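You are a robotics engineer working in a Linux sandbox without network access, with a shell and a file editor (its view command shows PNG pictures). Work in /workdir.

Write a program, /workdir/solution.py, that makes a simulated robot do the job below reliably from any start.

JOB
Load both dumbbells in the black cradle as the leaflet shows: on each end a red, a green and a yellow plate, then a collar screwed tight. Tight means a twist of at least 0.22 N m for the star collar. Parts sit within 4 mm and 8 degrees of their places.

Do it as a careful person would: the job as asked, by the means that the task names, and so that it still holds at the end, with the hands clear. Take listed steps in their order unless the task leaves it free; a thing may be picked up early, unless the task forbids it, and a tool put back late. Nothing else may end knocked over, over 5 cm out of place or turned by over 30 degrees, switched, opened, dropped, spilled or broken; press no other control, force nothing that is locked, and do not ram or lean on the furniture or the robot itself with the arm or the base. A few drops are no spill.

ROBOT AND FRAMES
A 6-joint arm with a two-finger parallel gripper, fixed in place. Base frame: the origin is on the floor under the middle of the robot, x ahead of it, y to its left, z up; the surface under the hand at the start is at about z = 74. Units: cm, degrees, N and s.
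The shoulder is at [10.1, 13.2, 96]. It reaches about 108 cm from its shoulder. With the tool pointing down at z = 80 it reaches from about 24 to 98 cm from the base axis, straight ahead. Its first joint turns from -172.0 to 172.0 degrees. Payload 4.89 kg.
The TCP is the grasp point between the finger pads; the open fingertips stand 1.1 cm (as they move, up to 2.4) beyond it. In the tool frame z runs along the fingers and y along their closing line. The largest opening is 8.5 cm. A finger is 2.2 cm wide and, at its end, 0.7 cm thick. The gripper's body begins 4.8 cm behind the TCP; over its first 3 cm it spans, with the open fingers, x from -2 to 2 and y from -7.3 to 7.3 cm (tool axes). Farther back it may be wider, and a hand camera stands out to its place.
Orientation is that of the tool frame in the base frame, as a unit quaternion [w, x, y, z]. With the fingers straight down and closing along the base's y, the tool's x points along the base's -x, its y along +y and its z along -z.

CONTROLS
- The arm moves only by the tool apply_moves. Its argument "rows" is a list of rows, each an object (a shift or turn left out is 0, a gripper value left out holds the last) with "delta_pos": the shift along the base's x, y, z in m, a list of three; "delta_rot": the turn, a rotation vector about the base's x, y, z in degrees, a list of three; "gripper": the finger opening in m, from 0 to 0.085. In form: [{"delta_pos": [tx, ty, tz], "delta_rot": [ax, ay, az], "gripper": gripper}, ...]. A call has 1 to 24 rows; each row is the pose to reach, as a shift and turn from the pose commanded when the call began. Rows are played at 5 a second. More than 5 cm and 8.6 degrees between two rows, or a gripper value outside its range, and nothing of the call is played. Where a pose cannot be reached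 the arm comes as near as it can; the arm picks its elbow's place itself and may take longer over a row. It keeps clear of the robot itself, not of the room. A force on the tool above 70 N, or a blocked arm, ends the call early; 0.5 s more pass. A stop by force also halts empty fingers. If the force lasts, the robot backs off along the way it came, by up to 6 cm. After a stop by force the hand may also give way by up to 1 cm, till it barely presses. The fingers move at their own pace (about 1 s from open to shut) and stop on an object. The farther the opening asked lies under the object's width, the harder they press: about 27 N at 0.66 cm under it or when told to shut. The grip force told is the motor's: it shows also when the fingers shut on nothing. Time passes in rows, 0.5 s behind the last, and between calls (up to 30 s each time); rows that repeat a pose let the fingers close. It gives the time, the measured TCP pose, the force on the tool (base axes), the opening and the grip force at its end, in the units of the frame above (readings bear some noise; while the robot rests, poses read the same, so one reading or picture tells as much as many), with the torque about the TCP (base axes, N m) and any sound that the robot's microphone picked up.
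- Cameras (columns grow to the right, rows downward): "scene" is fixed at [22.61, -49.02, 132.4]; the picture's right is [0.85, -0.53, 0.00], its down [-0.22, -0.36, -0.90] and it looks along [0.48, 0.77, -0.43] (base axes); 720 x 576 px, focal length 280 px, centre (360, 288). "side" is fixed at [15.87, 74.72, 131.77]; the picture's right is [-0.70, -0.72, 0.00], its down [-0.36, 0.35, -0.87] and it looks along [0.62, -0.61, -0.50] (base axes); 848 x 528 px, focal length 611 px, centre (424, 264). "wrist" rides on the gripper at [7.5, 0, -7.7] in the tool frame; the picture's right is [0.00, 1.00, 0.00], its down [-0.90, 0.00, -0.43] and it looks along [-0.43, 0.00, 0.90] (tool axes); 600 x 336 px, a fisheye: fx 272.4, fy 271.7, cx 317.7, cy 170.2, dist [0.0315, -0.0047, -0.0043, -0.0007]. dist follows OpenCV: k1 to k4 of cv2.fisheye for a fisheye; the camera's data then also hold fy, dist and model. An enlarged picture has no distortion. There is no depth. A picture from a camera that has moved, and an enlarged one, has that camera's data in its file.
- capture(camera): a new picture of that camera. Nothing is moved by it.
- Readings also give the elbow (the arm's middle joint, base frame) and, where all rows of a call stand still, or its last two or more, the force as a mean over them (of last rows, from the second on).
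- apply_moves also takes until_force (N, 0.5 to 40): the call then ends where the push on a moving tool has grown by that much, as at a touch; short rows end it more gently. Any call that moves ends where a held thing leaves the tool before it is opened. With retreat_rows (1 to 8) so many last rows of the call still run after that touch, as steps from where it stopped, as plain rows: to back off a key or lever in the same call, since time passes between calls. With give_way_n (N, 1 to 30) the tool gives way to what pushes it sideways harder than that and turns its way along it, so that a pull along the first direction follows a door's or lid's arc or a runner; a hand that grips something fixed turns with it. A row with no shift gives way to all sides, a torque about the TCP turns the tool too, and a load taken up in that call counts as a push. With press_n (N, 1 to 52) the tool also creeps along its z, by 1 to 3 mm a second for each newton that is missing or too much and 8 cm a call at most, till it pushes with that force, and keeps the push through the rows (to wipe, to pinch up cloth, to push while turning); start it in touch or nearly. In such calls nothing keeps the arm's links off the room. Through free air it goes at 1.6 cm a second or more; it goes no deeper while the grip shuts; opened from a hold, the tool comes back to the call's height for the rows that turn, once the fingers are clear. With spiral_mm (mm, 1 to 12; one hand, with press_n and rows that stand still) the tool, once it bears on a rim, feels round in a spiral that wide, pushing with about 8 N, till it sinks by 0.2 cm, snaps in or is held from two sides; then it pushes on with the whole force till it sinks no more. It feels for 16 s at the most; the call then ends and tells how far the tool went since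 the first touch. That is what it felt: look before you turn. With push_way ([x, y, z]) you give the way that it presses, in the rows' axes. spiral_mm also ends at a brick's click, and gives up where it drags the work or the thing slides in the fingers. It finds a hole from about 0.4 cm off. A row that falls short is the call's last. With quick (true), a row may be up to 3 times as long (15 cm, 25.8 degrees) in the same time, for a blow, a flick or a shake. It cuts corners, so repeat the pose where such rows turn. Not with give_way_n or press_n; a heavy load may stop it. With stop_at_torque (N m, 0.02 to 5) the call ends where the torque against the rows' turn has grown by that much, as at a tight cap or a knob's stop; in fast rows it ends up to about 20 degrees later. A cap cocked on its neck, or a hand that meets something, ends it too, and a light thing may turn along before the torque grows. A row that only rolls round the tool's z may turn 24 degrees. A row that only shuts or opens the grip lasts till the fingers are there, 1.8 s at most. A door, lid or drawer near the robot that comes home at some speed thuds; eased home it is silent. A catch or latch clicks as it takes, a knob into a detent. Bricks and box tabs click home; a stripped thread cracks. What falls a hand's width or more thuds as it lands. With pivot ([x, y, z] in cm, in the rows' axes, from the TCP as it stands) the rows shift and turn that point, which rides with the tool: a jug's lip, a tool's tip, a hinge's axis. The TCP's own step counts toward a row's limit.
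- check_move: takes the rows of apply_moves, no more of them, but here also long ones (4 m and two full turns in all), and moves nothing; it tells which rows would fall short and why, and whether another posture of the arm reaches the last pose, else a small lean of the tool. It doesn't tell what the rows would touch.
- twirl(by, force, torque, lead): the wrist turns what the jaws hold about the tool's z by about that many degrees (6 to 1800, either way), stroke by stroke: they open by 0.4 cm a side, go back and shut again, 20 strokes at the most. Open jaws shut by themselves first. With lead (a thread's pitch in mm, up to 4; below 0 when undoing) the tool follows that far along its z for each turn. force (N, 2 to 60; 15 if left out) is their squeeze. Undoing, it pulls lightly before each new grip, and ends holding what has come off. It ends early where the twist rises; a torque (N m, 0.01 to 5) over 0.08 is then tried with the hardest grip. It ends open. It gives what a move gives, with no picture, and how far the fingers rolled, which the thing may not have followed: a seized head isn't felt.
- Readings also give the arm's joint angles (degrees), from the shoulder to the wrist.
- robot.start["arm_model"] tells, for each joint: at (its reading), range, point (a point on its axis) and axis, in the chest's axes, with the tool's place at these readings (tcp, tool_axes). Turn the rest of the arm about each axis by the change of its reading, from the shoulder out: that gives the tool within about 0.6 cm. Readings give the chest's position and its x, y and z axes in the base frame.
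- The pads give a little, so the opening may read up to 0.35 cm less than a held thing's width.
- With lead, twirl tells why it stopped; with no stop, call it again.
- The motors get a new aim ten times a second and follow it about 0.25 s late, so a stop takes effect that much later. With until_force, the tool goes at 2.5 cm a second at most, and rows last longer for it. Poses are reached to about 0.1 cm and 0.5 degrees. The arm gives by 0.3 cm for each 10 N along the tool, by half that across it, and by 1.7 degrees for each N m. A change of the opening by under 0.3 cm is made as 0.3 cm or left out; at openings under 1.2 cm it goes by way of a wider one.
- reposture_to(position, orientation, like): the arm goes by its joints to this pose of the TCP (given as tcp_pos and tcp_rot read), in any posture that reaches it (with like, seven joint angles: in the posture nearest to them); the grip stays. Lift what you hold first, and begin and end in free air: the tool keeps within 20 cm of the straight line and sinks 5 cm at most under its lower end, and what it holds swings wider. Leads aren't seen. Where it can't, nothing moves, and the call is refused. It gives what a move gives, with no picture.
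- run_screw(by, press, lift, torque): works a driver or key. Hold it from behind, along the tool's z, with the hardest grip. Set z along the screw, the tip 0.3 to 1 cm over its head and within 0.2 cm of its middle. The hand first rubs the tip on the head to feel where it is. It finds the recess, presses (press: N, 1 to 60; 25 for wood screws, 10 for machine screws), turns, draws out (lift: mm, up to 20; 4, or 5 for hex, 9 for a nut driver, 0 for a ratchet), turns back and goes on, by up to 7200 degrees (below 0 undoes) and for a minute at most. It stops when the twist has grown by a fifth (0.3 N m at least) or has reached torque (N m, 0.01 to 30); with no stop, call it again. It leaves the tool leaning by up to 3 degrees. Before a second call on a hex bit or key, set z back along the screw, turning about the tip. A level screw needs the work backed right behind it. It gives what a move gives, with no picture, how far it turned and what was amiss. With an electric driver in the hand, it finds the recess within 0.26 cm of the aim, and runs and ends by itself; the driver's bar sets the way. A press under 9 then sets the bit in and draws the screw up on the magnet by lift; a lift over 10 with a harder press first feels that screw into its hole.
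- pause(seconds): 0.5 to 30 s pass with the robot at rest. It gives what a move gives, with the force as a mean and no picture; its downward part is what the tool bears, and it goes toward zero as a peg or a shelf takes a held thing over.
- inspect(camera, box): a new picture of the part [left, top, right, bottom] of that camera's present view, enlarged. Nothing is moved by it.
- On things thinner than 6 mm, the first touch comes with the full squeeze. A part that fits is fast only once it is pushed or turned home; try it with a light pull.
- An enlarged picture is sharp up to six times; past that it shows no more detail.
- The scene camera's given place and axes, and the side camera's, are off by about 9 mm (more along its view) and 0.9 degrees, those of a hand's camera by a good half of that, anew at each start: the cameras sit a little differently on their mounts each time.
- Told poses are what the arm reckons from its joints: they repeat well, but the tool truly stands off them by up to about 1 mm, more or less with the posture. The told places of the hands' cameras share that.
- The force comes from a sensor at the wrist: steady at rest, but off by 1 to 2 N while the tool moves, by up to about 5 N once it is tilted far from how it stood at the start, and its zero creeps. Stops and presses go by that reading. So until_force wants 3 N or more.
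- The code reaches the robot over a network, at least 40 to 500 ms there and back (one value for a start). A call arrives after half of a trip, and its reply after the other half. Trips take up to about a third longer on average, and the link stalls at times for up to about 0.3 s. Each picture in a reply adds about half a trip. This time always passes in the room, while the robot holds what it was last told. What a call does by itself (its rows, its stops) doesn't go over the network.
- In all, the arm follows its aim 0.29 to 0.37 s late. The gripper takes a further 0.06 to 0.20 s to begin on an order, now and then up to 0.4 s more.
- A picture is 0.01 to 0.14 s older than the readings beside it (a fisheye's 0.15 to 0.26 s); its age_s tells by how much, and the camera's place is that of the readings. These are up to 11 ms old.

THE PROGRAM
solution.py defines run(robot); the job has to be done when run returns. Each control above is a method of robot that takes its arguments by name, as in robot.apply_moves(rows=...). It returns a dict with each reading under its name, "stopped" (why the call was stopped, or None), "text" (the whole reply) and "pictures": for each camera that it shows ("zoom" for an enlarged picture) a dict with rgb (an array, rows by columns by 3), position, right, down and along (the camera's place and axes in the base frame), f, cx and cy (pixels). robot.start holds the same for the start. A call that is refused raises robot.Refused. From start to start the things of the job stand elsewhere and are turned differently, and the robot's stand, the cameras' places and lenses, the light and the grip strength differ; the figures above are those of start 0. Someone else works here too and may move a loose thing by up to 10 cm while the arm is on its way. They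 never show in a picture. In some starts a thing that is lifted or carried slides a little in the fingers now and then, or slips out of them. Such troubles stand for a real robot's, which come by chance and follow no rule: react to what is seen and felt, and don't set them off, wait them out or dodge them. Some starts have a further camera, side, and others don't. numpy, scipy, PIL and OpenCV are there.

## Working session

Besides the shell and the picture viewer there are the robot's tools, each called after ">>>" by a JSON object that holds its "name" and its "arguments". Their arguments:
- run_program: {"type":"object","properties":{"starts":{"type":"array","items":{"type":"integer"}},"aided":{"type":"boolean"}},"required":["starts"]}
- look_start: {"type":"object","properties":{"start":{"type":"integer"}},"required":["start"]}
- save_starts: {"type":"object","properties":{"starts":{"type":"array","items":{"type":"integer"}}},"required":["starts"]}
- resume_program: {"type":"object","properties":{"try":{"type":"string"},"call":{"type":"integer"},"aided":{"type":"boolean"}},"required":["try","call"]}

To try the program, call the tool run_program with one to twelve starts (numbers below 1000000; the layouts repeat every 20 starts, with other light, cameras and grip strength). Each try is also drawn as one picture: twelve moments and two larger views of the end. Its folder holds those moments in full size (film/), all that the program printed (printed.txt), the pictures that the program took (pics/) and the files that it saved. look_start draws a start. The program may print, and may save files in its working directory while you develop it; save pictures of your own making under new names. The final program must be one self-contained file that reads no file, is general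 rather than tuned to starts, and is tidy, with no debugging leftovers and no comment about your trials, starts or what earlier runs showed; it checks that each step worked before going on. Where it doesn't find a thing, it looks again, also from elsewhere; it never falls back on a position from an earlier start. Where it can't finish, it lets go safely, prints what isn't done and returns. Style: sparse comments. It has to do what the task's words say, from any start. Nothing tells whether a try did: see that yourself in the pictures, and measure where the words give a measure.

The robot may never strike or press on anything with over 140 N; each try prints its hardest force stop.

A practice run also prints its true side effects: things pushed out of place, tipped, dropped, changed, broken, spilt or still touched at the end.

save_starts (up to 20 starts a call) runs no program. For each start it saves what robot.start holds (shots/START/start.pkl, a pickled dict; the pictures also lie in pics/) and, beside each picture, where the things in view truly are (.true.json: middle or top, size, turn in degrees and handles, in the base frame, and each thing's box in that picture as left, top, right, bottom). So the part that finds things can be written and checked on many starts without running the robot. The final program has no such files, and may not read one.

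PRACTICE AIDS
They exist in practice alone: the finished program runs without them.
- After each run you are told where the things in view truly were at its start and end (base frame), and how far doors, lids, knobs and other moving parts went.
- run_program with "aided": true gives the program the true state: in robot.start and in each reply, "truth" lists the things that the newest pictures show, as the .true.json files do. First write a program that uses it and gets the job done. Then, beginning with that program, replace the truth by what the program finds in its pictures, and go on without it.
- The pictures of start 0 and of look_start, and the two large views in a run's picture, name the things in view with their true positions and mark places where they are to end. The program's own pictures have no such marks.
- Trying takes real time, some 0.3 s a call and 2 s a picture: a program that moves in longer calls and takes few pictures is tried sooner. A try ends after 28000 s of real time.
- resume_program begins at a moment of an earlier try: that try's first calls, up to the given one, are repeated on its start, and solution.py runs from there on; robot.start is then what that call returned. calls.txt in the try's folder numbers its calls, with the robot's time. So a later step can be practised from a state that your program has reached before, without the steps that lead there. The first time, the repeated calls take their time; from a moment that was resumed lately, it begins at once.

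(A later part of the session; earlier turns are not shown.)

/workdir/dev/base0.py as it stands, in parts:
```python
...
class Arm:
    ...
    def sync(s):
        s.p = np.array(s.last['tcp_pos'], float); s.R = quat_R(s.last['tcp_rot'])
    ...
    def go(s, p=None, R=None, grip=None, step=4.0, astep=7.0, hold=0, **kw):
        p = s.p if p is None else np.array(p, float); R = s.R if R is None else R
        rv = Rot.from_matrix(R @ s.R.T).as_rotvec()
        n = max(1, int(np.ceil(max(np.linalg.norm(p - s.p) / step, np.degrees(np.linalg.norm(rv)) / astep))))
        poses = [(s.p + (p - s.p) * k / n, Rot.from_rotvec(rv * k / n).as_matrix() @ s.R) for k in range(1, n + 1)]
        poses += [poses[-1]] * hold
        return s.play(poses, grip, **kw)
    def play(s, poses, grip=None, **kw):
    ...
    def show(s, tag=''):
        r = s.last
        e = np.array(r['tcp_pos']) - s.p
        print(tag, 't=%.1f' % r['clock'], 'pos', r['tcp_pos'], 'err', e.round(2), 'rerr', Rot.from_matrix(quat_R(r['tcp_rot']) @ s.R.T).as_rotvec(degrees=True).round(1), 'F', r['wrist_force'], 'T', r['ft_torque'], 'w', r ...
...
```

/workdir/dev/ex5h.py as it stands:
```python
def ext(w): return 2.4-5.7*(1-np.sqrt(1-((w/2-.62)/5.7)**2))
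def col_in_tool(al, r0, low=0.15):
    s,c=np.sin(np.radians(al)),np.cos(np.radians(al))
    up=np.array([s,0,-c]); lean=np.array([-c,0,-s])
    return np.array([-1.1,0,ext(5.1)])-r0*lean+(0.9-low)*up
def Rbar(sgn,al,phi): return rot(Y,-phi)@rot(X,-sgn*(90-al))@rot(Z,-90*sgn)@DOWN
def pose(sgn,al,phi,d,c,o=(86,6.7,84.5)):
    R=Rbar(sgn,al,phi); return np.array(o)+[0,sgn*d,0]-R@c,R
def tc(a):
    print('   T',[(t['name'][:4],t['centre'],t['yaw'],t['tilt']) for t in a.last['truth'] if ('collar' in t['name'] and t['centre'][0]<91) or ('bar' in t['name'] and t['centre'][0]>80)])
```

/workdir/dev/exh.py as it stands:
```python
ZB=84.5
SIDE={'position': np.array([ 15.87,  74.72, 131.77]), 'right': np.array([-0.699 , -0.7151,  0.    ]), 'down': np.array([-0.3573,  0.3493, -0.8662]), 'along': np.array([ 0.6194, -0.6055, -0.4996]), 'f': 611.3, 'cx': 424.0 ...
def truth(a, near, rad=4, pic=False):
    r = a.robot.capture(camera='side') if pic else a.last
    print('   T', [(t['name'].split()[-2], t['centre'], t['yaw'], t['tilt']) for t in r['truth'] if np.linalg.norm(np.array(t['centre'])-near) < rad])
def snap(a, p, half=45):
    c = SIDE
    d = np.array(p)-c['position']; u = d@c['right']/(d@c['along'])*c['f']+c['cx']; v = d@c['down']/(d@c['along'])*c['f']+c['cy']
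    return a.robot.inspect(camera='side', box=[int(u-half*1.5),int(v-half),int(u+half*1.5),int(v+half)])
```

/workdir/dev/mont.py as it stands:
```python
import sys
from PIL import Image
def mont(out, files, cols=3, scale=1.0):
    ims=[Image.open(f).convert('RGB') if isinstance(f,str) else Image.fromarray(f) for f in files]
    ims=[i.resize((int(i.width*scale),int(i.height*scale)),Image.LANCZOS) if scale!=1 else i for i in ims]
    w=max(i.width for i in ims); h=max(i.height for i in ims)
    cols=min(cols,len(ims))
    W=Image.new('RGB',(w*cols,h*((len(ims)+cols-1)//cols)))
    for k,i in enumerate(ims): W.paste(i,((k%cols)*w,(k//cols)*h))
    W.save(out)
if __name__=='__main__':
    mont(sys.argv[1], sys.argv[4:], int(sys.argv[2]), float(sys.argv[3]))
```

```bash
cd /workdir/runs/008_start0; cut -c1-200 printed.txt | sed -e "s/('dumb', //" ; python3 ../../dev/mont.py ../../pics/m.png 5 0.6 pics/*zoom.png
```

```text
===== 0 1.1 0
grip t=296.1 pos [67.57, 16.26, 78.31] err [0. 0. 0.] rerr [0. 0. 0.] F [0.4, -2.0, 7.2] T [0.27, -0.04, 0.01] w 1.89 gf 0.0 stop stopped in row 1: the force on the tool passed its limit at 81 N (the 
   T [[86.0, 6.7, 84.5], -180.0, 90), ('star', [67.5, 16.0, 74.9], 67.0, 0)]
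up t=297.6 pos [67.3, 16.07, 78.07] err [0.1  0.07 0.31] rerr [-0.1  0.1  0.2] F [0.4, -0.2, 14.8] T [-0.09, 0.11, -0.1] w 3.8 gf 3.1 stop None
   T [[86.0, 6.7, 84.5], -180.0, 90), ('star', [67.4, 15.9, 74.9], 68.0, 0)]
===== 35 0 1
grip t=312.3 pos [58.86, 19.26, 76.23] err [-0.02  0.16 -0.23] rerr [ 0.   0.3 -0.1] F [1.4, 1.2, 2.2] T [0.0, 0.1, -0.04] w 5.75 gf 26.1 stop None
   T [[86.0, 6.7, 84.5], -180.0, 90), ('star', [58.9, 18.8, 74.9], 66.0, 0)]
up t=313.8 pos [58.85, 19.22, 77.6] err [-0.03  0.12 -0.36] rerr [ 0.   0.3 -0.1] F [0.2, -0.1, -2.1] T [-0.01, 0.04, -0.02] w 5.75 gf 26.4 stop None
   T [[86.0, 6.7, 84.5], -180.0, 90), ('star', [58.9, 18.8, 76.3], 66.0, 0)]
wig t=319.1 pos [58.85, 19.19, 77.64] err [-0.03  0.09 -0.32] rerr [ 0.   0.3 -0.1] F [0.4, -0.1, -1.6] T [0.02, 0.07, -0.01] w 5.75 gf 26.2 stop None
   T [[86.0, 6.7, 84.5], -180.0, 90), ('star', [58.9, 18.8, 76.3], 66.0, 0)]
===== 35 0.4 0
grip t=330.5 pos [58.52, 19.48, 76.36] err [ 0.02  0.13 -0.21] rerr [-0.4  0.4 -0.1] F [0.2, 0.0, 2.9] T [-0.07, 0.1, -0.04] w 5.21 gf 26.7 stop None
   T [[86.0, 6.7, 84.5], -180.0, 90), ('star', [59.0, 18.8, 74.9], 66.0, 0)]
up t=331.9 pos [58.49, 19.47, 77.72] err [-0.01  0.12 -0.35] rerr [-0.3  0.4 -0. ] F [0.5, 0.9, -2.6] T [-0.19, 0.01, -0.11] w 5.21 gf 26.7 stop None
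   T [[86.0, 6.7, 84.5], -180.0, 90), ('star', [59.0, 18.8, 76.3], 66.0, 0)]
wig t=337.3 pos [58.48, 19.45, 77.69] err [-0.02  0.1  -0.38] rerr [-0.3  0.4 -0. ] F [0.7, 0.8, -1.6] T [-0.11, 0.1, -0.08] w 5.21 gf 27.1 stop None
   T [[86.0, 6.7, 84.5], -180.0, 90), ('star', [58.9, 18.8, 76.3], 66.0, 0)]
===== 45 0 1
grip t=349.3 pos [58.97, 19.49, 76.18] err [ 0.03  0.11 -0.21] rerr [ 0.1  0.4 -0.1] F [0.0, -1.1, 2.9] T [0.04, 0.0, 0.03] w 5.75 gf 26.4 stop None
   T [[86.0, 6.7, 84.5], -180.0, 90), ('star', [59.0, 18.8, 74.9], 66.0, 0)]
up t=350.8 pos [58.94, 19.51, 77.54] err [ 0.    0.13 -0.35] rerr [ 0.1  0.6 -0.2] F [0.2, -0.7, -1.9] T [0.08, 0.05, -0.06] w 5.75 gf 25.9 stop None
   T [[86.0, 6.7, 84.5], -180.0, 90), ('star', [59.0, 18.8, 76.3], 66.0, 0)]
wig t=356.1 pos [58.92, 19.46, 77.55] err [-0.02  0.08 -0.34] rerr [ 0.1  0.6 -0.2] F [0.1, -0.4, -1.1] T [0.09, 0.04, 0.0] w 5.75 gf 26.3 stop None
   T [[86.0, 6.7, 84.5], -180.0, 90), ('star', [59.0, 18.7, 76.3], 66.0, 0)]
===== 20 0.9 0
grip t=368.2 pos [58.65, 19.32, 76.34] err [-0.01  0.16 -0.23] rerr [-0.3  0.4  0.2] F [-0.6, 0.7, 2.4] T [-0.14, -0.03, -0.02] w 5.21 gf 26.8 stop None
   T [[86.0, 6.7, 84.5], -180.0, 90), ('star', [59.1, 18.7, 74.9], 66.0, 0)]
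up t=369.7 pos [58.62, 19.29, 77.72] err [-0.04  0.13 -0.35] rerr [-0.2  0.2  0.2] F [-0.3, 0.4, -2.4] T [-0.08, -0.04, -0.03] w 5.21 gf 26.7 stop None
   T [[86.0, 6.7, 84.5], -180.0, 90), ('star', [59.0, 18.7, 76.3], 66.0, 0)]
wig t=375.1 pos [58.58, 19.28, 77.73] err [-0.08  0.12 -0.34] rerr [-0.3  0.5  0.2] F [-0.2, 0.5, -1.0] T [-0.05, 0.01, 0.0] w 5.21 gf 26.5 stop None
   T [[86.0, 6.7, 84.5], -180.0, 90), ('star', [59.0, 18.7, 76.3], 66.0, 0)]
===== 35 0 1
grip t=386.2 pos [58.96, 19.05, 76.25] err [-0.02  0.15 -0.21] rerr [ 0.1  0.4 -0.1] F [0.8, 0.8, 2.4] T [0.05, 0.05, -0.02] w 5.75 gf 26.5 stop None
   T [[86.0, 6.7, 84.5], -180.0, 90), ('star', [59.0, 18.7, 74.9], 66.0, 0)]
up t=387.8 pos [58.93, 19.03, 77.61] err [-0.05  0.13 -0.35] rerr [ 0.1  0.4 -0.1] F [0.0, -0.2, -1.9] T [0.0, 0.02, -0.01] w 5.75 gf 26.5 stop None
   T [[86.0, 6.7, 84.5], -180.0, 90), ('star', [59.0, 18.7, 76.3], 66.0, 0)]
wig t=393.1 pos [58.98, 19.03, 77.64] err [ 0.    0.13 -0.32] rerr [ 0.1  0.4 -0.1] F [0.0, -0.3, -0.9] T [0.09, 0.02, 0.0] w 5.75 gf 26.2 stop None
   T [[86.0, 6.7, 84.5], -180.0, 90), ('star', [59.0, 18.7, 76.3], 66.0, 0)]
 t=396.1 pos [58.95, 19.02, 95.62] err [-0.03  0.12 -0.34] rerr [-0.1  0.6  0. ] F [-0.3, -0.8, -1.8] T [0.09, 0.0, 0.03] w 5.75 gf 25.9 stop None
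   T [[86.0, 6.7, 84.5], -180.0, 90), ('star', [59.0, 18.7, 94.3], 66.0, 0)]
before t=402.9 pos [85.95, -9.43, 84.72] err [0.02 0.03 0.03] rerr [-0.1  0.1  0.3] F [-2.0, -0.4, -0.6] T [-0.16, -0.19, -0.25] w 5.75 gf 26.3 stop None
   T [[86.0, 6.7, 84.5], -180.0, 90), ('star', [86.1, -8.1, 84.4], 0.0, 90)]
d 14.1 t=405.2 pos [85.96, -8.93, 84.68] err [ 0.03  0.03 -0.01] rerr [-0.1  0.1  0.3] F [-2.1, -0.8, -1.2] T [-0.06, -0.23, -0.27] w 5.75 gf 26.7 stop None
   T [[86.0, 6.7, 84.5], -180.0, 90), ('star', [86.1, -7.5, 84.4], -1.0, 90)]
d 13.8 t=407.1 pos [85.9, -8.65, 84.71] err [-0.03  0.01  0.02] rerr [-0.1  0.1  0.3] F [-2.0, -0.6, -0.8] T [-0.12, -0.21, -0.26] w 5.75 gf 26.3 stop None
   T [[86.0, 6.7, 84.5], -180.0, 90), ('star', [86.0, -7.3, 84.4], -1.0, 90)]
d 13.5 t=408.8 pos [86.0, -8.34, 84.76] err [0.07 0.02 0.07] rerr [-0.1  0.1  0.3] F [-1.9, -1.2, -0.6] T [-0.07, -0.17, -0.22] w 5.75 gf 26.9 stop None
   T [[86.0, 6.7, 84.5], -180.0, 90), ('star', [86.1, -7.0, 84.4], -1.0, 90)]
d 13.2 t=410.5 pos [85.92, -8.07, 84.78] err [-0.01 -0.01  0.09] rerr [-0.   0.2  0.3] F [-3.2, -0.5, 1.1] T [-0.1, -0.19, -0.25] w 5.75 gf 26.2 stop None
   T [[86.0, 6.7, 84.5], 180.0, 90), ('star', [86.0, -6.7, 84.5], 3.0, 89)]
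d 12.9 t=412.2 pos [85.91, -7.99, 84.78] err [-0.02 -0.23  0.09] rerr [0.  0.2 0.3] F [-2.3, -5.5, 0.1] T [-0.09, -0.15, -0.25] w 5.75 gf 26.8 stop None
   T [[86.0, 6.7, 84.5], -180.0, 90), ('star', [86.0, -6.6, 84.5], 0.0, 90)]
d 12.6 t=414.0 pos [85.91, -7.97, 84.79] err [-0.02 -0.51  0.1 ] rerr [-0.3  0.1  0.3] F [-3.9, -11.6, -0.7] T [-0.16, -0.19, -0.18] w 5.75 gf 26.5 stop None
   T [[86.0, 6.7, 84.5], -180.0, 90), ('star', [86.0, -6.6, 84.5], 0.0, 90)]
phi 5 t=416.4 pos [85.97, -7.89, 84.81] err [-0.01 -0.43  0.11] rerr [-0.4 -0.1  0.1] F [-0.2, -11.9, -2.4] T [-0.15, -0.26, -0.23] w 5.75 gf 25.8 stop None
   T [[86.0, 6.7, 84.5], -180.0, 90), ('star', [86.0, -6.5, 84.5], 0.0, 90)]
phi -10 t=418.3 pos [86.07, -7.87, 84.81] err [ 0.03 -0.41  0.11] rerr [ 0.1 -0.  -0. ] F [-1.0, -11.5, -1.6] T [-0.04, -0.3, -0.27] w 5.75 gf 26.5 stop None
   T [[86.0, 6.7, 84.5], -180.0, 90), ('star', [86.0, -6.5, 84.5], 0.0, 90)]
phi -25 t=419.8 pos [86.07, -7.8, 84.77] err [-0.02 -0.34  0.09] rerr [-0.3 -3.9 -0.5] F [6.7, -12.1, -0.1] T [-0.05, -0.34, -0.41] w 5.75 gf 26.4 stop None
   T [[86.0, 6.7, 84.5], 180.0, 90), ('star', [86.0, -6.5, 84.5], 0.0, 90)]
```

View /workdir/pics/m.png

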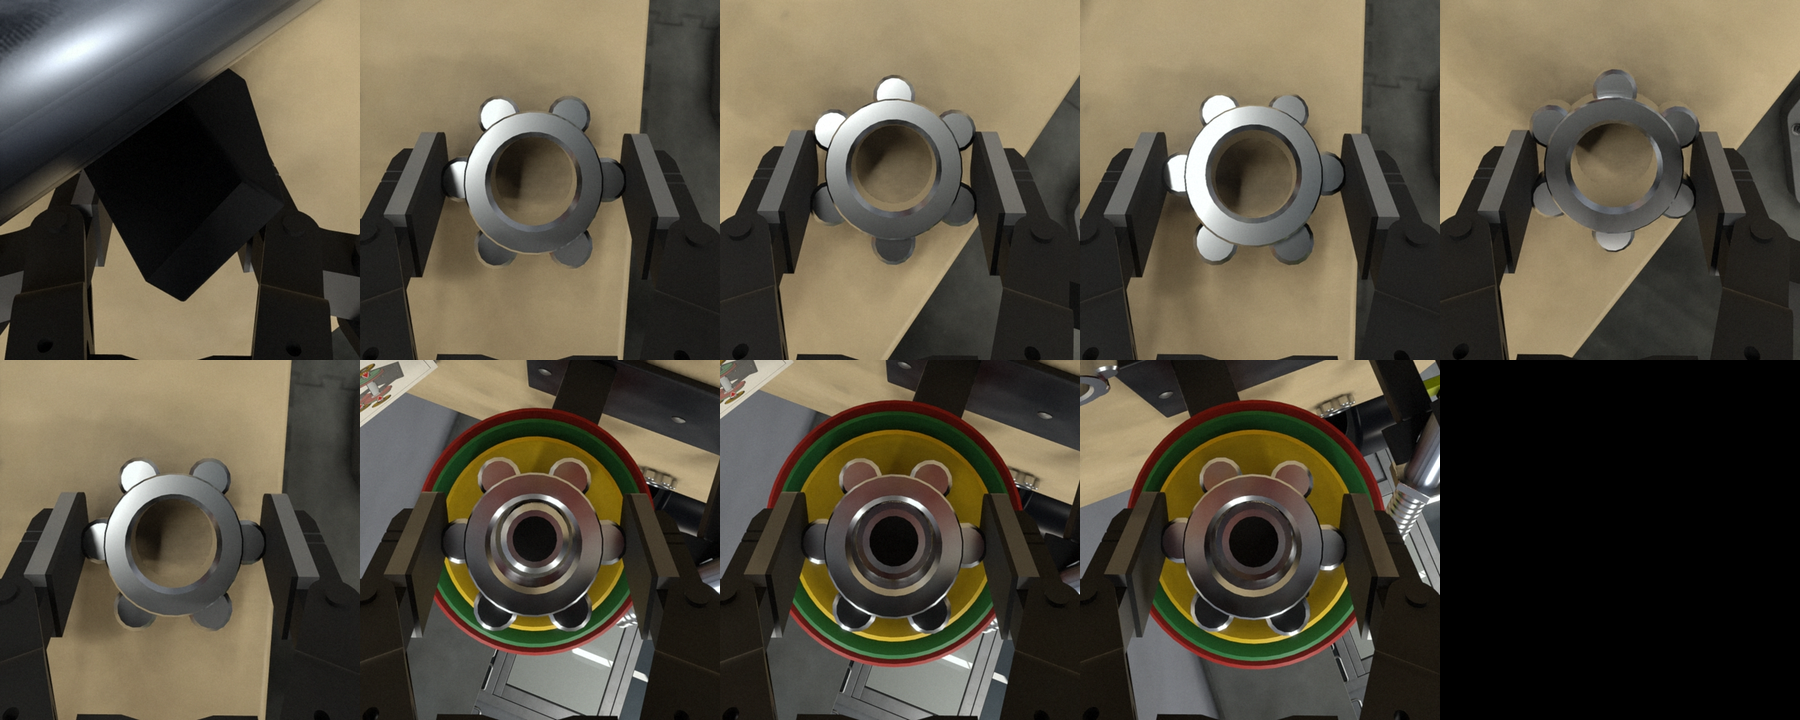

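```bash
cd /workdir/dev; tail -4 ../runs/008_start0/calls.txt; cat > ex7.py <<'E'
def col(a):
    return [t for t in a.last['truth'] if 'collar' in t['name'] and t['centre'][0]<91][0]
def Rrows(a, seq, **kw):
    rows=[]
    for (p,R),g in seq:
        rows+=a.rows([(p,R)],g)
    a.last=a.robot.apply_moves(rows=rows,**kw)
    a.p,a.R=seq[-1][0]
    if a.last['stopped']: a.sync()
def run(robot):
    a = Arm(robot); robot.capture(camera='side'); sgn=-1
    def cc(al):
        c=col_in_tool(al,0,.3); c[2]+=ext(5.8)-ext(5.1); return c
    a.go(grip=7,hold=3); a.show('open'); tc(a)
    a.go(a.p+[0,-3,2]); a.go(a.p+[-3,0,3],Rbar(sgn,45,0),hold=3); a.sync(); a.show('back'); tc(a)
    al=50; c=cc(al); d=13.2
    a.go(*pose(sgn,al,0,d+2,c)); robot.inspect(camera='wrist', box=[218,130,418,330])
    a.go(*pose(sgn,al,0,d,c),hold=2); a.show('in')
    hi=50; lo=-10; ph=0
    def tq():
        r=a.last; arm=np.array(r['tcp_pos'])-[86,0,84.5]
        print('     axis torque %.2f'%(r['ft_torque'][1]+np.cross(arm/100,r['wrist_force'])[1]))
    for k in range(22):
        d=6.7-col(a)['centre'][1] if k<14 else max(11.5,6.7-col(a)['centre'][1])
        if k==0: hi,lo=38.5,-10
        else: hi,lo=50,-10
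        if d>11.75:
            seq=[(pose(sgn,al,ph,d,c),7)]*2+[(pose(sgn,al,f,d,c),7) for f in np.linspace(ph,hi,9)[1:]]+[(pose(sgn,al,hi,d,c),7)]+[(pose(sgn,al,hi,d,c),0)]*2
            seq+=[(pose(sgn,al,f,d-(hi-f)/360*.635,c),0) for f in list(np.linspace(hi,lo,9)[1:])+[lo,lo]]
            Rrows(a,seq); a.show('stroke %d'%k); tq(); tc(a); ph=lo
        else:
            seq=[(pose(sgn,al,ph,d,c),7)]*2+[(pose(sgn,al,f,d,c),7) for f in np.linspace(ph,hi,9)[1:]]+[(pose(sgn,al,hi,d,c),7)]+[(pose(sgn,al,hi,d,c),0)]*3
            Rrows(a,seq); a.show('regrip %d'%k); tq(); tc(a)
            for f in np.linspace(hi,lo,7)[1:]:
                a.play([pose(sgn,al,g,max(11.5,d-(hi-g)/360*.635),c) for g in (f+5,f,f,f)]); a.show('  phi %d'%f); tq(); tc(a)
            ph=lo
            robot.inspect(camera='wrist', box=[218,130,418,330])
            a.shots.append(1)
            if len(a.shots)>=4: break
    a.go(grip=7,hold=3); a.show('open'); tc(a)
    a.go(a.p+[0,-3,2]); snap(a,[86,7,84]); truth(a,[86,7,84.5],14)
E
cat base0.py exh.py ex5h.py ex7.py > ../solution.py
```

```text
229 416.4 s apply_moves
230 418.3 s apply_moves
231 419.8 s apply_moves
232 420.1 s inspect
```

```bash
cd /workdir; ls; ls dev runs; cat dev/base0.py; cat dev/exh.py dev/ex5h.py dev/ex7.py
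```

```text
dev
pics
runs
shots
solution.py
start0
summ.py
dev:
base0.py
cr.npy
cr2.npy
ex1.py
ex2.py
ex3.py
ex4.py
ex5.py
ex5h.py
ex6.py
ex7.py
exh.py
fitcr.py
fitcr2.py
fitp.py
kin0.py
mont.py
reach.py
tri.py
vis0.py

runs:
002_start10
003_start0
004_start0
005_start0
006_start0
007_start0
008_start0
import numpy as np, cv2, pickle, time
from scipy.spatial.transform import Rotation as Rot, Slerp

def quat_R(q):
    return Rot.from_quat([q[1], q[2], q[3], q[0]]).as_matrix()
def R_quat(R):
    x, y, z, w = Rot.from_matrix(R).as_quat()
    return [w, x, y, z]
def rot(axis, deg):
    a = np.asarray(axis, float)
    return Rot.from_rotvec(a / np.linalg.norm(a) * np.radians(deg)).as_matrix()
X, Y, Z = np.eye(3)
DOWN = np.diag([-1.0, 1.0, -1.0])

class Arm:
    def __init__(s, robot):
        s.robot = robot
        s.last = robot.start
        s.p = np.array(s.last['tcp_pos'], float)
        s.R = quat_R(s.last['tcp_rot'])
        s.shots = []
    def sync(s):
        s.p = np.array(s.last['tcp_pos'], float); s.R = quat_R(s.last['tcp_rot'])
    def rows(s, poses, grip=None):
        out = []
        for p, R in poses:
            r = {'delta_pos': [float(v) for v in (p - s.p) / 100], 'delta_rot': [float(v) for v in Rot.from_matrix(R @ s.R.T).as_rotvec(degrees=True)]}
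            if grip is not None: r['gripper'] = grip / 100
            out.append(r)
        return out
    def go(s, p=None, R=None, grip=None, step=4.0, astep=7.0, hold=0, **kw):
        p = s.p if p is None else np.array(p, float); R = s.R if R is None else R
        rv = Rot.from_matrix(R @ s.R.T).as_rotvec()
        n = max(1, int(np.ceil(max(np.linalg.norm(p - s.p) / step, np.degrees(np.linalg.norm(rv)) / astep))))
        poses = [(s.p + (p - s.p) * k / n, Rot.from_rotvec(rv * k / n).as_matrix() @ s.R) for k in range(1, n + 1)]
        poses += [poses[-1]] * hold
        return s.play(poses, grip, **kw)
    def play(s, poses, grip=None, **kw):
        for i in range(0, len(poses), 24):
            ch = poses[i:i + 24]
            s.last = s.robot.apply_moves(rows=s.rows(ch, grip), **kw)
            if s.last['stopped'] or kw.get('press_n') or kw.get('give_way_n'):
                s.sync()
                if s.last['stopped']: break
            else:
                s.p, s.R = ch[-1]
        return s.last
    def show(s, tag=''):
        r = s.last
        e = np.array(r['tcp_pos']) - s.p
        print(tag, 't=%.1f' % r['clock'], 'pos', r['tcp_pos'], 'err', e.round(2), 'rerr', Rot.from_matrix(quat_R(r['tcp_rot']) @ s.R.T).as_rotvec(degrees=True).round(1), 'F', r['wrist_force'], 'T', r['ft_torque'], 'w', r['gripper_width'], 'gf', r['grip_force'], 'stop', r['stopped'], flush=True)
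    def keep(s, r, name=''):
        s.shots.append(dict(r, name=name))
        pickle.dump(s.shots, open('shots.pkl', 'wb'))
        return r
ZB=84.5
SIDE={'position': np.array([ 15.87,  74.72, 131.77]), 'right': np.array([-0.699 , -0.7151,  0.    ]), 'down': np.array([-0.3573,  0.3493, -0.8662]), 'along': np.array([ 0.6194, -0.6055, -0.4996]), 'f': 611.3, 'cx': 424.0, 'cy': 264.0}
def truth(a, near, rad=4, pic=False):
    r = a.robot.capture(camera='side') if pic else a.last
    print('   T', [(t['name'].split()[-2], t['centre'], t['yaw'], t['tilt']) for t in r['truth'] if np.linalg.norm(np.array(t['centre'])-near) < rad])
def snap(a, p, half=45):
    c = SIDE
    d = np.array(p)-c['position']; u = d@c['right']/(d@c['along'])*c['f']+c['cx']; v = d@c['down']/(d@c['along'])*c['f']+c['cy']
    return a.robot.inspect(camera='side', box=[int(u-half*1.5),int(v-half),int(u+half*1.5),int(v+half)])
def ext(w): return 2.4-5.7*(1-np.sqrt(1-((w/2-.62)/5.7)**2))
def col_in_tool(al, r0, low=0.15):
    s,c=np.sin(np.radians(al)),np.cos(np.radians(al))
    up=np.array([s,0,-c]); lean=np.array([-c,0,-s])
    return np.array([-1.1,0,ext(5.1)])-r0*lean+(0.9-low)*up
def Rbar(sgn,al,phi): return rot(Y,-phi)@rot(X,-sgn*(90-al))@rot(Z,-90*sgn)@DOWN
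def pose(sgn,al,phi,d,c,o=(86,6.7,84.5)):
    R=Rbar(sgn,al,phi); return np.array(o)+[0,sgn*d,0]-R@c,R
def tc(a):
    print('   T',[(t['name'][:4],t['centre'],t['yaw'],t['tilt']) for t in a.last['truth'] if ('collar' in t['name'] and t['centre'][0]<91) or ('bar' in t['name'] and t['centre'][0]>80)])
def col(a):
    return [t for t in a.last['truth'] if 'collar' in t['name'] and t['centre'][0]<91][0]
def Rrows(a, seq, **kw):
    rows=[]
    for (p,R),g in seq:
        rows+=a.rows([(p,R)],g)
    a.last=a.robot.apply_moves(rows=rows,**kw)
    a.p,a.R=seq[-1][0]
    if a.last['stopped']: a.sync()
def run(robot):
    a = Arm(robot); robot.capture(camera='side'); sgn=-1
    def cc(al):
        c=col_in_tool(al,0,.3); c[2]+=ext(5.8)-ext(5.1); return c
    a.go(grip=7,hold=3); a.show('open'); tc(a)
    a.go(a.p+[0,-3,2]); a.go(a.p+[-3,0,3],Rbar(sgn,45,0),hold=3); a.sync(); a.show('back'); tc(a)
    al=50; c=cc(al); d=13.2
    a.go(*pose(sgn,al,0,d+2,c)); robot.inspect(camera='wrist', box=[218,130,418,330])
    a.go(*pose(sgn,al,0,d,c),hold=2); a.show('in')
    hi=50; lo=-10; ph=0
    def tq():
        r=a.last; arm=np.array(r['tcp_pos'])-[86,0,84.5]
        print('     axis torque %.2f'%(r['ft_torque'][1]+np.cross(arm/100,r['wrist_force'])[1]))
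    for k in range(22):
        d=6.7-col(a)['centre'][1] if k<14 else max(11.5,6.7-col(a)['centre'][1])
        if k==0: hi,lo=38.5,-10
        else: hi,lo=50,-10
        if d>11.75:
            seq=[(pose(sgn,al,ph,d,c),7)]*2+[(pose(sgn,al,f,d,c),7) for f in np.linspace(ph,hi,9)[1:]]+[(pose(sgn,al,hi,d,c),7)]+[(pose(sgn,al,hi,d,c),0)]*2
            seq+=[(pose(sgn,al,f,d-(hi-f)/360*.635,c),0) for f in list(np.linspace(hi,lo,9)[1:])+[lo,lo]]
            Rrows(a,seq); a.show('stroke %d'%k); tq(); tc(a); ph=lo
        else:
            seq=[(pose(sgn,al,ph,d,c),7)]*2+[(pose(sgn,al,f,d,c),7) for f in np.linspace(ph,hi,9)[1:]]+[(pose(sgn,al,hi,d,c),7)]+[(pose(sgn,al,hi,d,c),0)]*3
            Rrows(a,seq); a.show('regrip %d'%k); tq(); tc(a)
            for f in np.linspace(hi,lo,7)[1:]:
                a.play([pose(sgn,al,g,max(11.5,d-(hi-g)/360*.635),c) for g in (f+5,f,f,f)]); a.show('  phi %d'%f); tq(); tc(a)
            ph=lo
            robot.inspect(camera='wrist', box=[218,130,418,330])
            a.shots.append(1)
            if len(a.shots)>=4: break
    a.go(grip=7,hold=3); a.show('open'); tc(a)
    a.go(a.p+[0,-3,2]); snap(a,[86,7,84]); truth(a,[86,7,84.5],14)
```

```bash
cd /workdir; cat dev/ex6.py; tail -30 runs/008_start0/calls.txt; tail -60 runs/008_start0/printed.txt | cut -c1-250
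```

```text
def col(a):
    return [t for t in a.last['truth'] if 'collar' in t['name'] and t['centre'][0]<91][0]
def run(robot):
    a = Arm(robot); robot.capture(camera='side')
    first=True
    for al,r0,tip,low in ((0,1.1,0,.2),(35,0,1,.25),(35,.4,0,.25),(45,0,1,.25),(20,.9,0,.25),(35,0,1,.25)):
        t=col(a); c=col_in_tool(al,r0,low); yaw=t['yaw']+30*tip
        yaw=yaw+60*round((105-yaw)/60)
        if tip: c[2]+=ext(5.8)-ext(5.1)
        R=rot(Z,yaw)@rot(Y,al)@DOWN
        p=np.array(t['centre'])-R@c
        print('=====',al,r0,tip)
        if first: a.go(p+[-2,3,20],R,grip=7.2); a.sync()
        a.go(p+[0,0,3],R,grip=7.2); a.go(p,step=1,hold=1)
        a.go(grip=0,hold=3); a.show('grip'); tc(a)
        a.go(p+[0,0,1.5],hold=2); a.show('up'); tc(a); robot.inspect(camera='wrist', box=[218,130,418,330])
        if first: p=p+[-9,3,0]
        else:
            a.play([(p+[0,0,1.5+3*(k%2)],R) for k in range(10)]+[(p+[0,0,1.5],R)]*10); a.show('wig'); tc(a)
        first=False
        a.go(p+[0,0,1.5])
        if al==35 and tip and yaw and len(a.shots): break
        if al==45: a.shots.append(1)
        a.go(p,hold=1); a.go(grip=7.2,hold=2); a.go(p+[0,0,3])
    sgn=-1
    a.go(a.p+[0,0,18]); a.show(); tc(a)
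    p,R=pose(sgn,al,20,16,c)
    a.go(p+[0,0,12],R); a.sync(); a.go(p,R); a.go(*pose(sgn,al,20,14.6,c),hold=2); a.show('before'); tc(a); robot.inspect(camera='wrist', box=[218,130,418,330])
    for d in np.arange(14.1,11.2,-.3):
        a.go(*pose(sgn,al,20,d,c),step=.2,hold=2); a.show('d %.1f'%d); tc(a)
        if abs(a.last['wrist_force'][1])>9: break
    robot.inspect(camera='wrist', box=[218,130,418,330])
    for ph in (5,-10,-25):
        p0=ph+15
        a.play([pose(sgn,al,f,d,c) for f in (p0-5,p0-10,ph,ph,ph)]); a.show('phi %d'%ph); tc(a)
    robot.inspect(camera='wrist', box=[218,130,418,330])
203 369.7 s apply_moves
204 370.0 s inspect
205 375.1 s apply_moves
206 376.2 s apply_moves
207 377.5 s apply_moves
208 379.4 s apply_moves
209 380.5 s apply_moves
210 382.5 s apply_moves
211 384.1 s apply_moves
212 386.2 s apply_moves
213 387.8 s apply_moves
214 388.1 s inspect
215 393.1 s apply_moves
216 394.2 s apply_moves
217 396.1 s apply_moves
218 399.7 s apply_moves
219 401.2 s apply_moves
220 402.9 s apply_moves
221 403.1 s inspect
222 405.2 s apply_moves
223 407.1 s apply_moves
224 408.8 s apply_moves
225 410.5 s apply_moves
226 412.2 s apply_moves
227 414.0 s apply_moves
228 414.3 s inspect
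229 416.4 s apply_moves
230 418.3 s apply_moves
231 419.8 s apply_moves
232 420.1 s inspect
   T [('dumb', [86.0, 6.7, 84.5], -180.0, 90), ('star', [67.5, 16.0, 74.9], 67.0, 0)]
up t=297.6 pos [67.3, 16.07, 78.07] err [0.1  0.07 0.31] rerr [-0.1  0.1  0.2] F [0.4, -0.2, 14.8] T [-0.09, 0.11, -0.1] w 3.8 gf 3.1 stop None
   T [('dumb', [86.0, 6.7, 84.5], -180.0, 90), ('star', [67.4, 15.9, 74.9], 68.0, 0)]
===== 35 0 1
grip t=312.3 pos [58.86, 19.26, 76.23] err [-0.02  0.16 -0.23] rerr [ 0.   0.3 -0.1] F [1.4, 1.2, 2.2] T [0.0, 0.1, -0.04] w 5.75 gf 26.1 stop None
   T [('dumb', [86.0, 6.7, 84.5], -180.0, 90), ('star', [58.9, 18.8, 74.9], 66.0, 0)]
up t=313.8 pos [58.85, 19.22, 77.6] err [-0.03  0.12 -0.36] rerr [ 0.   0.3 -0.1] F [0.2, -0.1, -2.1] T [-0.01, 0.04, -0.02] w 5.75 gf 26.4 stop None
   T [('dumb', [86.0, 6.7, 84.5], -180.0, 90), ('star', [58.9, 18.8, 76.3], 66.0, 0)]
wig t=319.1 pos [58.85, 19.19, 77.64] err [-0.03  0.09 -0.32] rerr [ 0.   0.3 -0.1] F [0.4, -0.1, -1.6] T [0.02, 0.07, -0.01] w 5.75 gf 26.2 stop None
   T [('dumb', [86.0, 6.7, 84.5], -180.0, 90), ('star', [58.9, 18.8, 76.3], 66.0, 0)]
===== 35 0.4 0
grip t=330.5 pos [58.52, 19.48, 76.36] err [ 0.02  0.13 -0.21] rerr [-0.4  0.4 -0.1] F [0.2, 0.0, 2.9] T [-0.07, 0.1, -0.04] w 5.21 gf 26.7 stop None
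   T [('dumb', [86.0, 6.7, 84.5], -180.0, 90), ('star', [59.0, 18.8, 74.9], 66.0, 0)]
up t=331.9 pos [58.49, 19.47, 77.72] err [-0.01  0.12 -0.35] rerr [-0.3  0.4 -0. ] F [0.5, 0.9, -2.6] T [-0.19, 0.01, -0.11] w 5.21 gf 26.7 stop None
   T [('dumb', [86.0, 6.7, 84.5], -180.0, 90), ('star', [59.0, 18.8, 76.3], 66.0, 0)]
wig t=337.3 pos [58.48, 19.45, 77.69] err [-0.02  0.1  -0.38] rerr [-0.3  0.4 -0. ] F [0.7, 0.8, -1.6] T [-0.11, 0.1, -0.08] w 5.21 gf 27.1 stop None
   T [('dumb', [86.0, 6.7, 84.5], -180.0, 90), ('star', [58.9, 18.8, 76.3], 66.0, 0)]
===== 45 0 1
grip t=349.3 pos [58.97, 19.49, 76.18] err [ 0.03  0.11 -0.21] rerr [ 0.1  0.4 -0.1] F [0.0, -1.1, 2.9] T [0.04, 0.0, 0.03] w 5.75 gf 26.4 stop None
   T [('dumb', [86.0, 6.7, 84.5], -180.0, 90), ('star', [59.0, 18.8, 74.9], 66.0, 0)]
up t=350.8 pos [58.94, 19.51, 77.54] err [ 0.    0.13 -0.35] rerr [ 0.1  0.6 -0.2] F [0.2, -0.7, -1.9] T [0.08, 0.05, -0.06] w 5.75 gf 25.9 stop None
   T [('dumb', [86.0, 6.7, 84.5], -180.0, 90), ('star', [59.0, 18.8, 76.3], 66.0, 0)]
wig t=356.1 pos [58.92, 19.46, 77.55] err [-0.02  0.08 -0.34] rerr [ 0.1  0.6 -0.2] F [0.1, -0.4, -1.1] T [0.09, 0.04, 0.0] w 5.75 gf 26.3 stop None
   T [('dumb', [86.0, 6.7, 84.5], -180.0, 90), ('star', [59.0, 18.7, 76.3], 66.0, 0)]
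===== 20 0.9 0
grip t=368.2 pos [58.65, 19.32, 76.34] err [-0.01  0.16 -0.23] rerr [-0.3  0.4  0.2] F [-0.6, 0.7, 2.4] T [-0.14, -0.03, -0.02] w 5.21 gf 26.8 stop None
   T [('dumb', [86.0, 6.7, 84.5], -180.0, 90), ('star', [59.1, 18.7, 74.9], 66.0, 0)]
up t=369.7 pos [58.62, 19.29, 77.72] err [-0.04  0.13 -0.35] rerr [-0.2  0.2  0.2] F [-0.3, 0.4, -2.4] T [-0.08, -0.04, -0.03] w 5.21 gf 26.7 stop None
   T [('dumb', [86.0, 6.7, 84.5], -180.0, 90), ('star', [59.0, 18.7, 76.3], 66.0, 0)]
wig t=375.1 pos [58.58, 19.28, 77.73] err [-0.08  0.12 -0.34] rerr [-0.3  0.5  0.2] F [-0.2, 0.5, -1.0] T [-0.05, 0.01, 0.0] w 5.21 gf 26.5 stop None
   T [('dumb', [86.0, 6.7, 84.5], -180.0, 90), ('star', [59.0, 18.7, 76.3], 66.0, 0)]
===== 35 0 1
grip t=386.2 pos [58.96, 19.05, 76.25] err [-0.02  0.15 -0.21] rerr [ 0.1  0.4 -0.1] F [0.8, 0.8, 2.4] T [0.05, 0.05, -0.02] w 5.75 gf 26.5 stop None
   T [('dumb', [86.0, 6.7, 84.5], -180.0, 90), ('star', [59.0, 18.7, 74.9], 66.0, 0)]
up t=387.8 pos [58.93, 19.03, 77.61] err [-0.05  0.13 -0.35] rerr [ 0.1  0.4 -0.1] F [0.0, -0.2, -1.9] T [0.0, 0.02, -0.01] w 5.75 gf 26.5 stop None
   T [('dumb', [86.0, 6.7, 84.5], -180.0, 90), ('star', [59.0, 18.7, 76.3], 66.0, 0)]
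wig t=393.1 pos [58.98, 19.03, 77.64] err [ 0.    0.13 -0.32] rerr [ 0.1  0.4 -0.1] F [0.0, -0.3, -0.9] T [0.09, 0.02, 0.0] w 5.75 gf 26.2 stop None
   T [('dumb', [86.0, 6.7, 84.5], -180.0, 90), ('star', [59.0, 18.7, 76.3], 66.0, 0)]
 t=396.1 pos [58.95, 19.02, 95.62] err [-0.03  0.12 -0.34] rerr [-0.1  0.6  0. ] F [-0.3, -0.8, -1.8] T [0.09, 0.0, 0.03] w 5.75 gf 25.9 stop None
   T [('dumb', [86.0, 6.7, 84.5], -180.0, 90), ('star', [59.0, 18.7, 94.3], 66.0, 0)]
before t=402.9 pos [85.95, -9.43, 84.72] err [0.02 0.03 0.03] rerr [-0.1  0.1  0.3] F [-2.0, -0.4, -0.6] T [-0.16, -0.19, -0.25] w 5.75 gf 26.3 stop None
   T [('dumb', [86.0, 6.7, 84.5], -180.0, 90), ('star', [86.1, -8.1, 84.4], 0.0, 90)]
d 14.1 t=405.2 pos [85.96, -8.93, 84.68] err [ 0.03  0.03 -0.01] rerr [-0.1  0.1  0.3] F [-2.1, -0.8, -1.2] T [-0.06, -0.23, -0.27] w 5.75 gf 26.7 stop None
   T [('dumb', [86.0, 6.7, 84.5], -180.0, 90), ('star', [86.1, -7.5, 84.4], -1.0, 90)]
d 13.8 t=407.1 pos [85.9, -8.65, 84.71] err [-0.03  0.01  0.02] rerr [-0.1  0.1  0.3] F [-2.0, -0.6, -0.8] T [-0.12, -0.21, -0.26] w 5.75 gf 26.3 stop None
   T [('dumb', [86.0, 6.7, 84.5], -180.0, 90), ('star', [86.0, -7.3, 84.4], -1.0, 90)]
d 13.5 t=408.8 pos [86.0, -8.34, 84.76] err [0.07 0.02 0.07] rerr [-0.1  0.1  0.3] F [-1.9, -1.2, -0.6] T [-0.07, -0.17, -0.22] w 5.75 gf 26.9 stop None
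   T [('dumb', [86.0, 6.7, 84.5], -180.0, 90), ('star', [86.1, -7.0, 84.4], -1.0, 90)]
d 13.2 t=410.5 pos [85.92, -8.07, 84.78] err [-0.01 -0.01  0.09] rerr [-0.   0.2  0.3] F [-3.2, -0.5, 1.1] T [-0.1, -0.19, -0.25] w 5.75 gf 26.2 stop None
   T [('dumb', [86.0, 6.7, 84.5], 180.0, 90), ('star', [86.0, -6.7, 84.5], 3.0, 89)]
d 12.9 t=412.2 pos [85.91, -7.99, 84.78] err [-0.02 -0.23  0.09] rerr [0.  0.2 0.3] F [-2.3, -5.5, 0.1] T [-0.09, -0.15, -0.25] w 5.75 gf 26.8 stop None
   T [('dumb', [86.0, 6.7, 84.5], -180.0, 90), ('star', [86.0, -6.6, 84.5], 0.0, 90)]
d 12.6 t=414.0 pos [85.91, -7.97, 84.79] err [-0.02 -0.51  0.1 ] rerr [-0.3  0.1  0.3] F [-3.9, -11.6, -0.7] T [-0.16, -0.19, -0.18] w 5.75 gf 26.5 stop None
   T [('dumb', [86.0, 6.7, 84.5], -180.0, 90), ('star', [86.0, -6.6, 84.5], 0.0, 90)]
phi 5 t=416.4 pos [85.97, -7.89, 84.81] err [-0.01 -0.43  0.11] rerr [-0.4 -0.1  0.1] F [-0.2, -11.9, -2.4] T [-0.15, -0.26, -0.23] w 5.75 gf 25.8 stop None
   T [('dumb', [86.0, 6.7, 84.5], -180.0, 90), ('star', [86.0, -6.5, 84.5], 0.0, 90)]
phi -10 t=418.3 pos [86.07, -7.87, 84.81] err [ 0.03 -0.41  0.11] rerr [ 0.1 -0.  -0. ] F [-1.0, -11.5, -1.6] T [-0.04, -0.3, -0.27] w 5.75 gf 26.5 stop None
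   T [('dumb', [86.0, 6.7, 84.5], -180.0, 90), ('star', [86.0, -6.5, 84.5], 0.0, 90)]
phi -25 t=419.8 pos [86.07, -7.8, 84.77] err [-0.02 -0.34  0.09] rerr [-0.3 -3.9 -0.5] F [6.7, -12.1, -0.1] T [-0.05, -0.34, -0.41] w 5.75 gf 26.4 stop None
   T [('dumb', [86.0, 6.7, 84.5], 180.0, 90), ('star', [86.0, -6.5, 84.5], 0.0, 90)]
```

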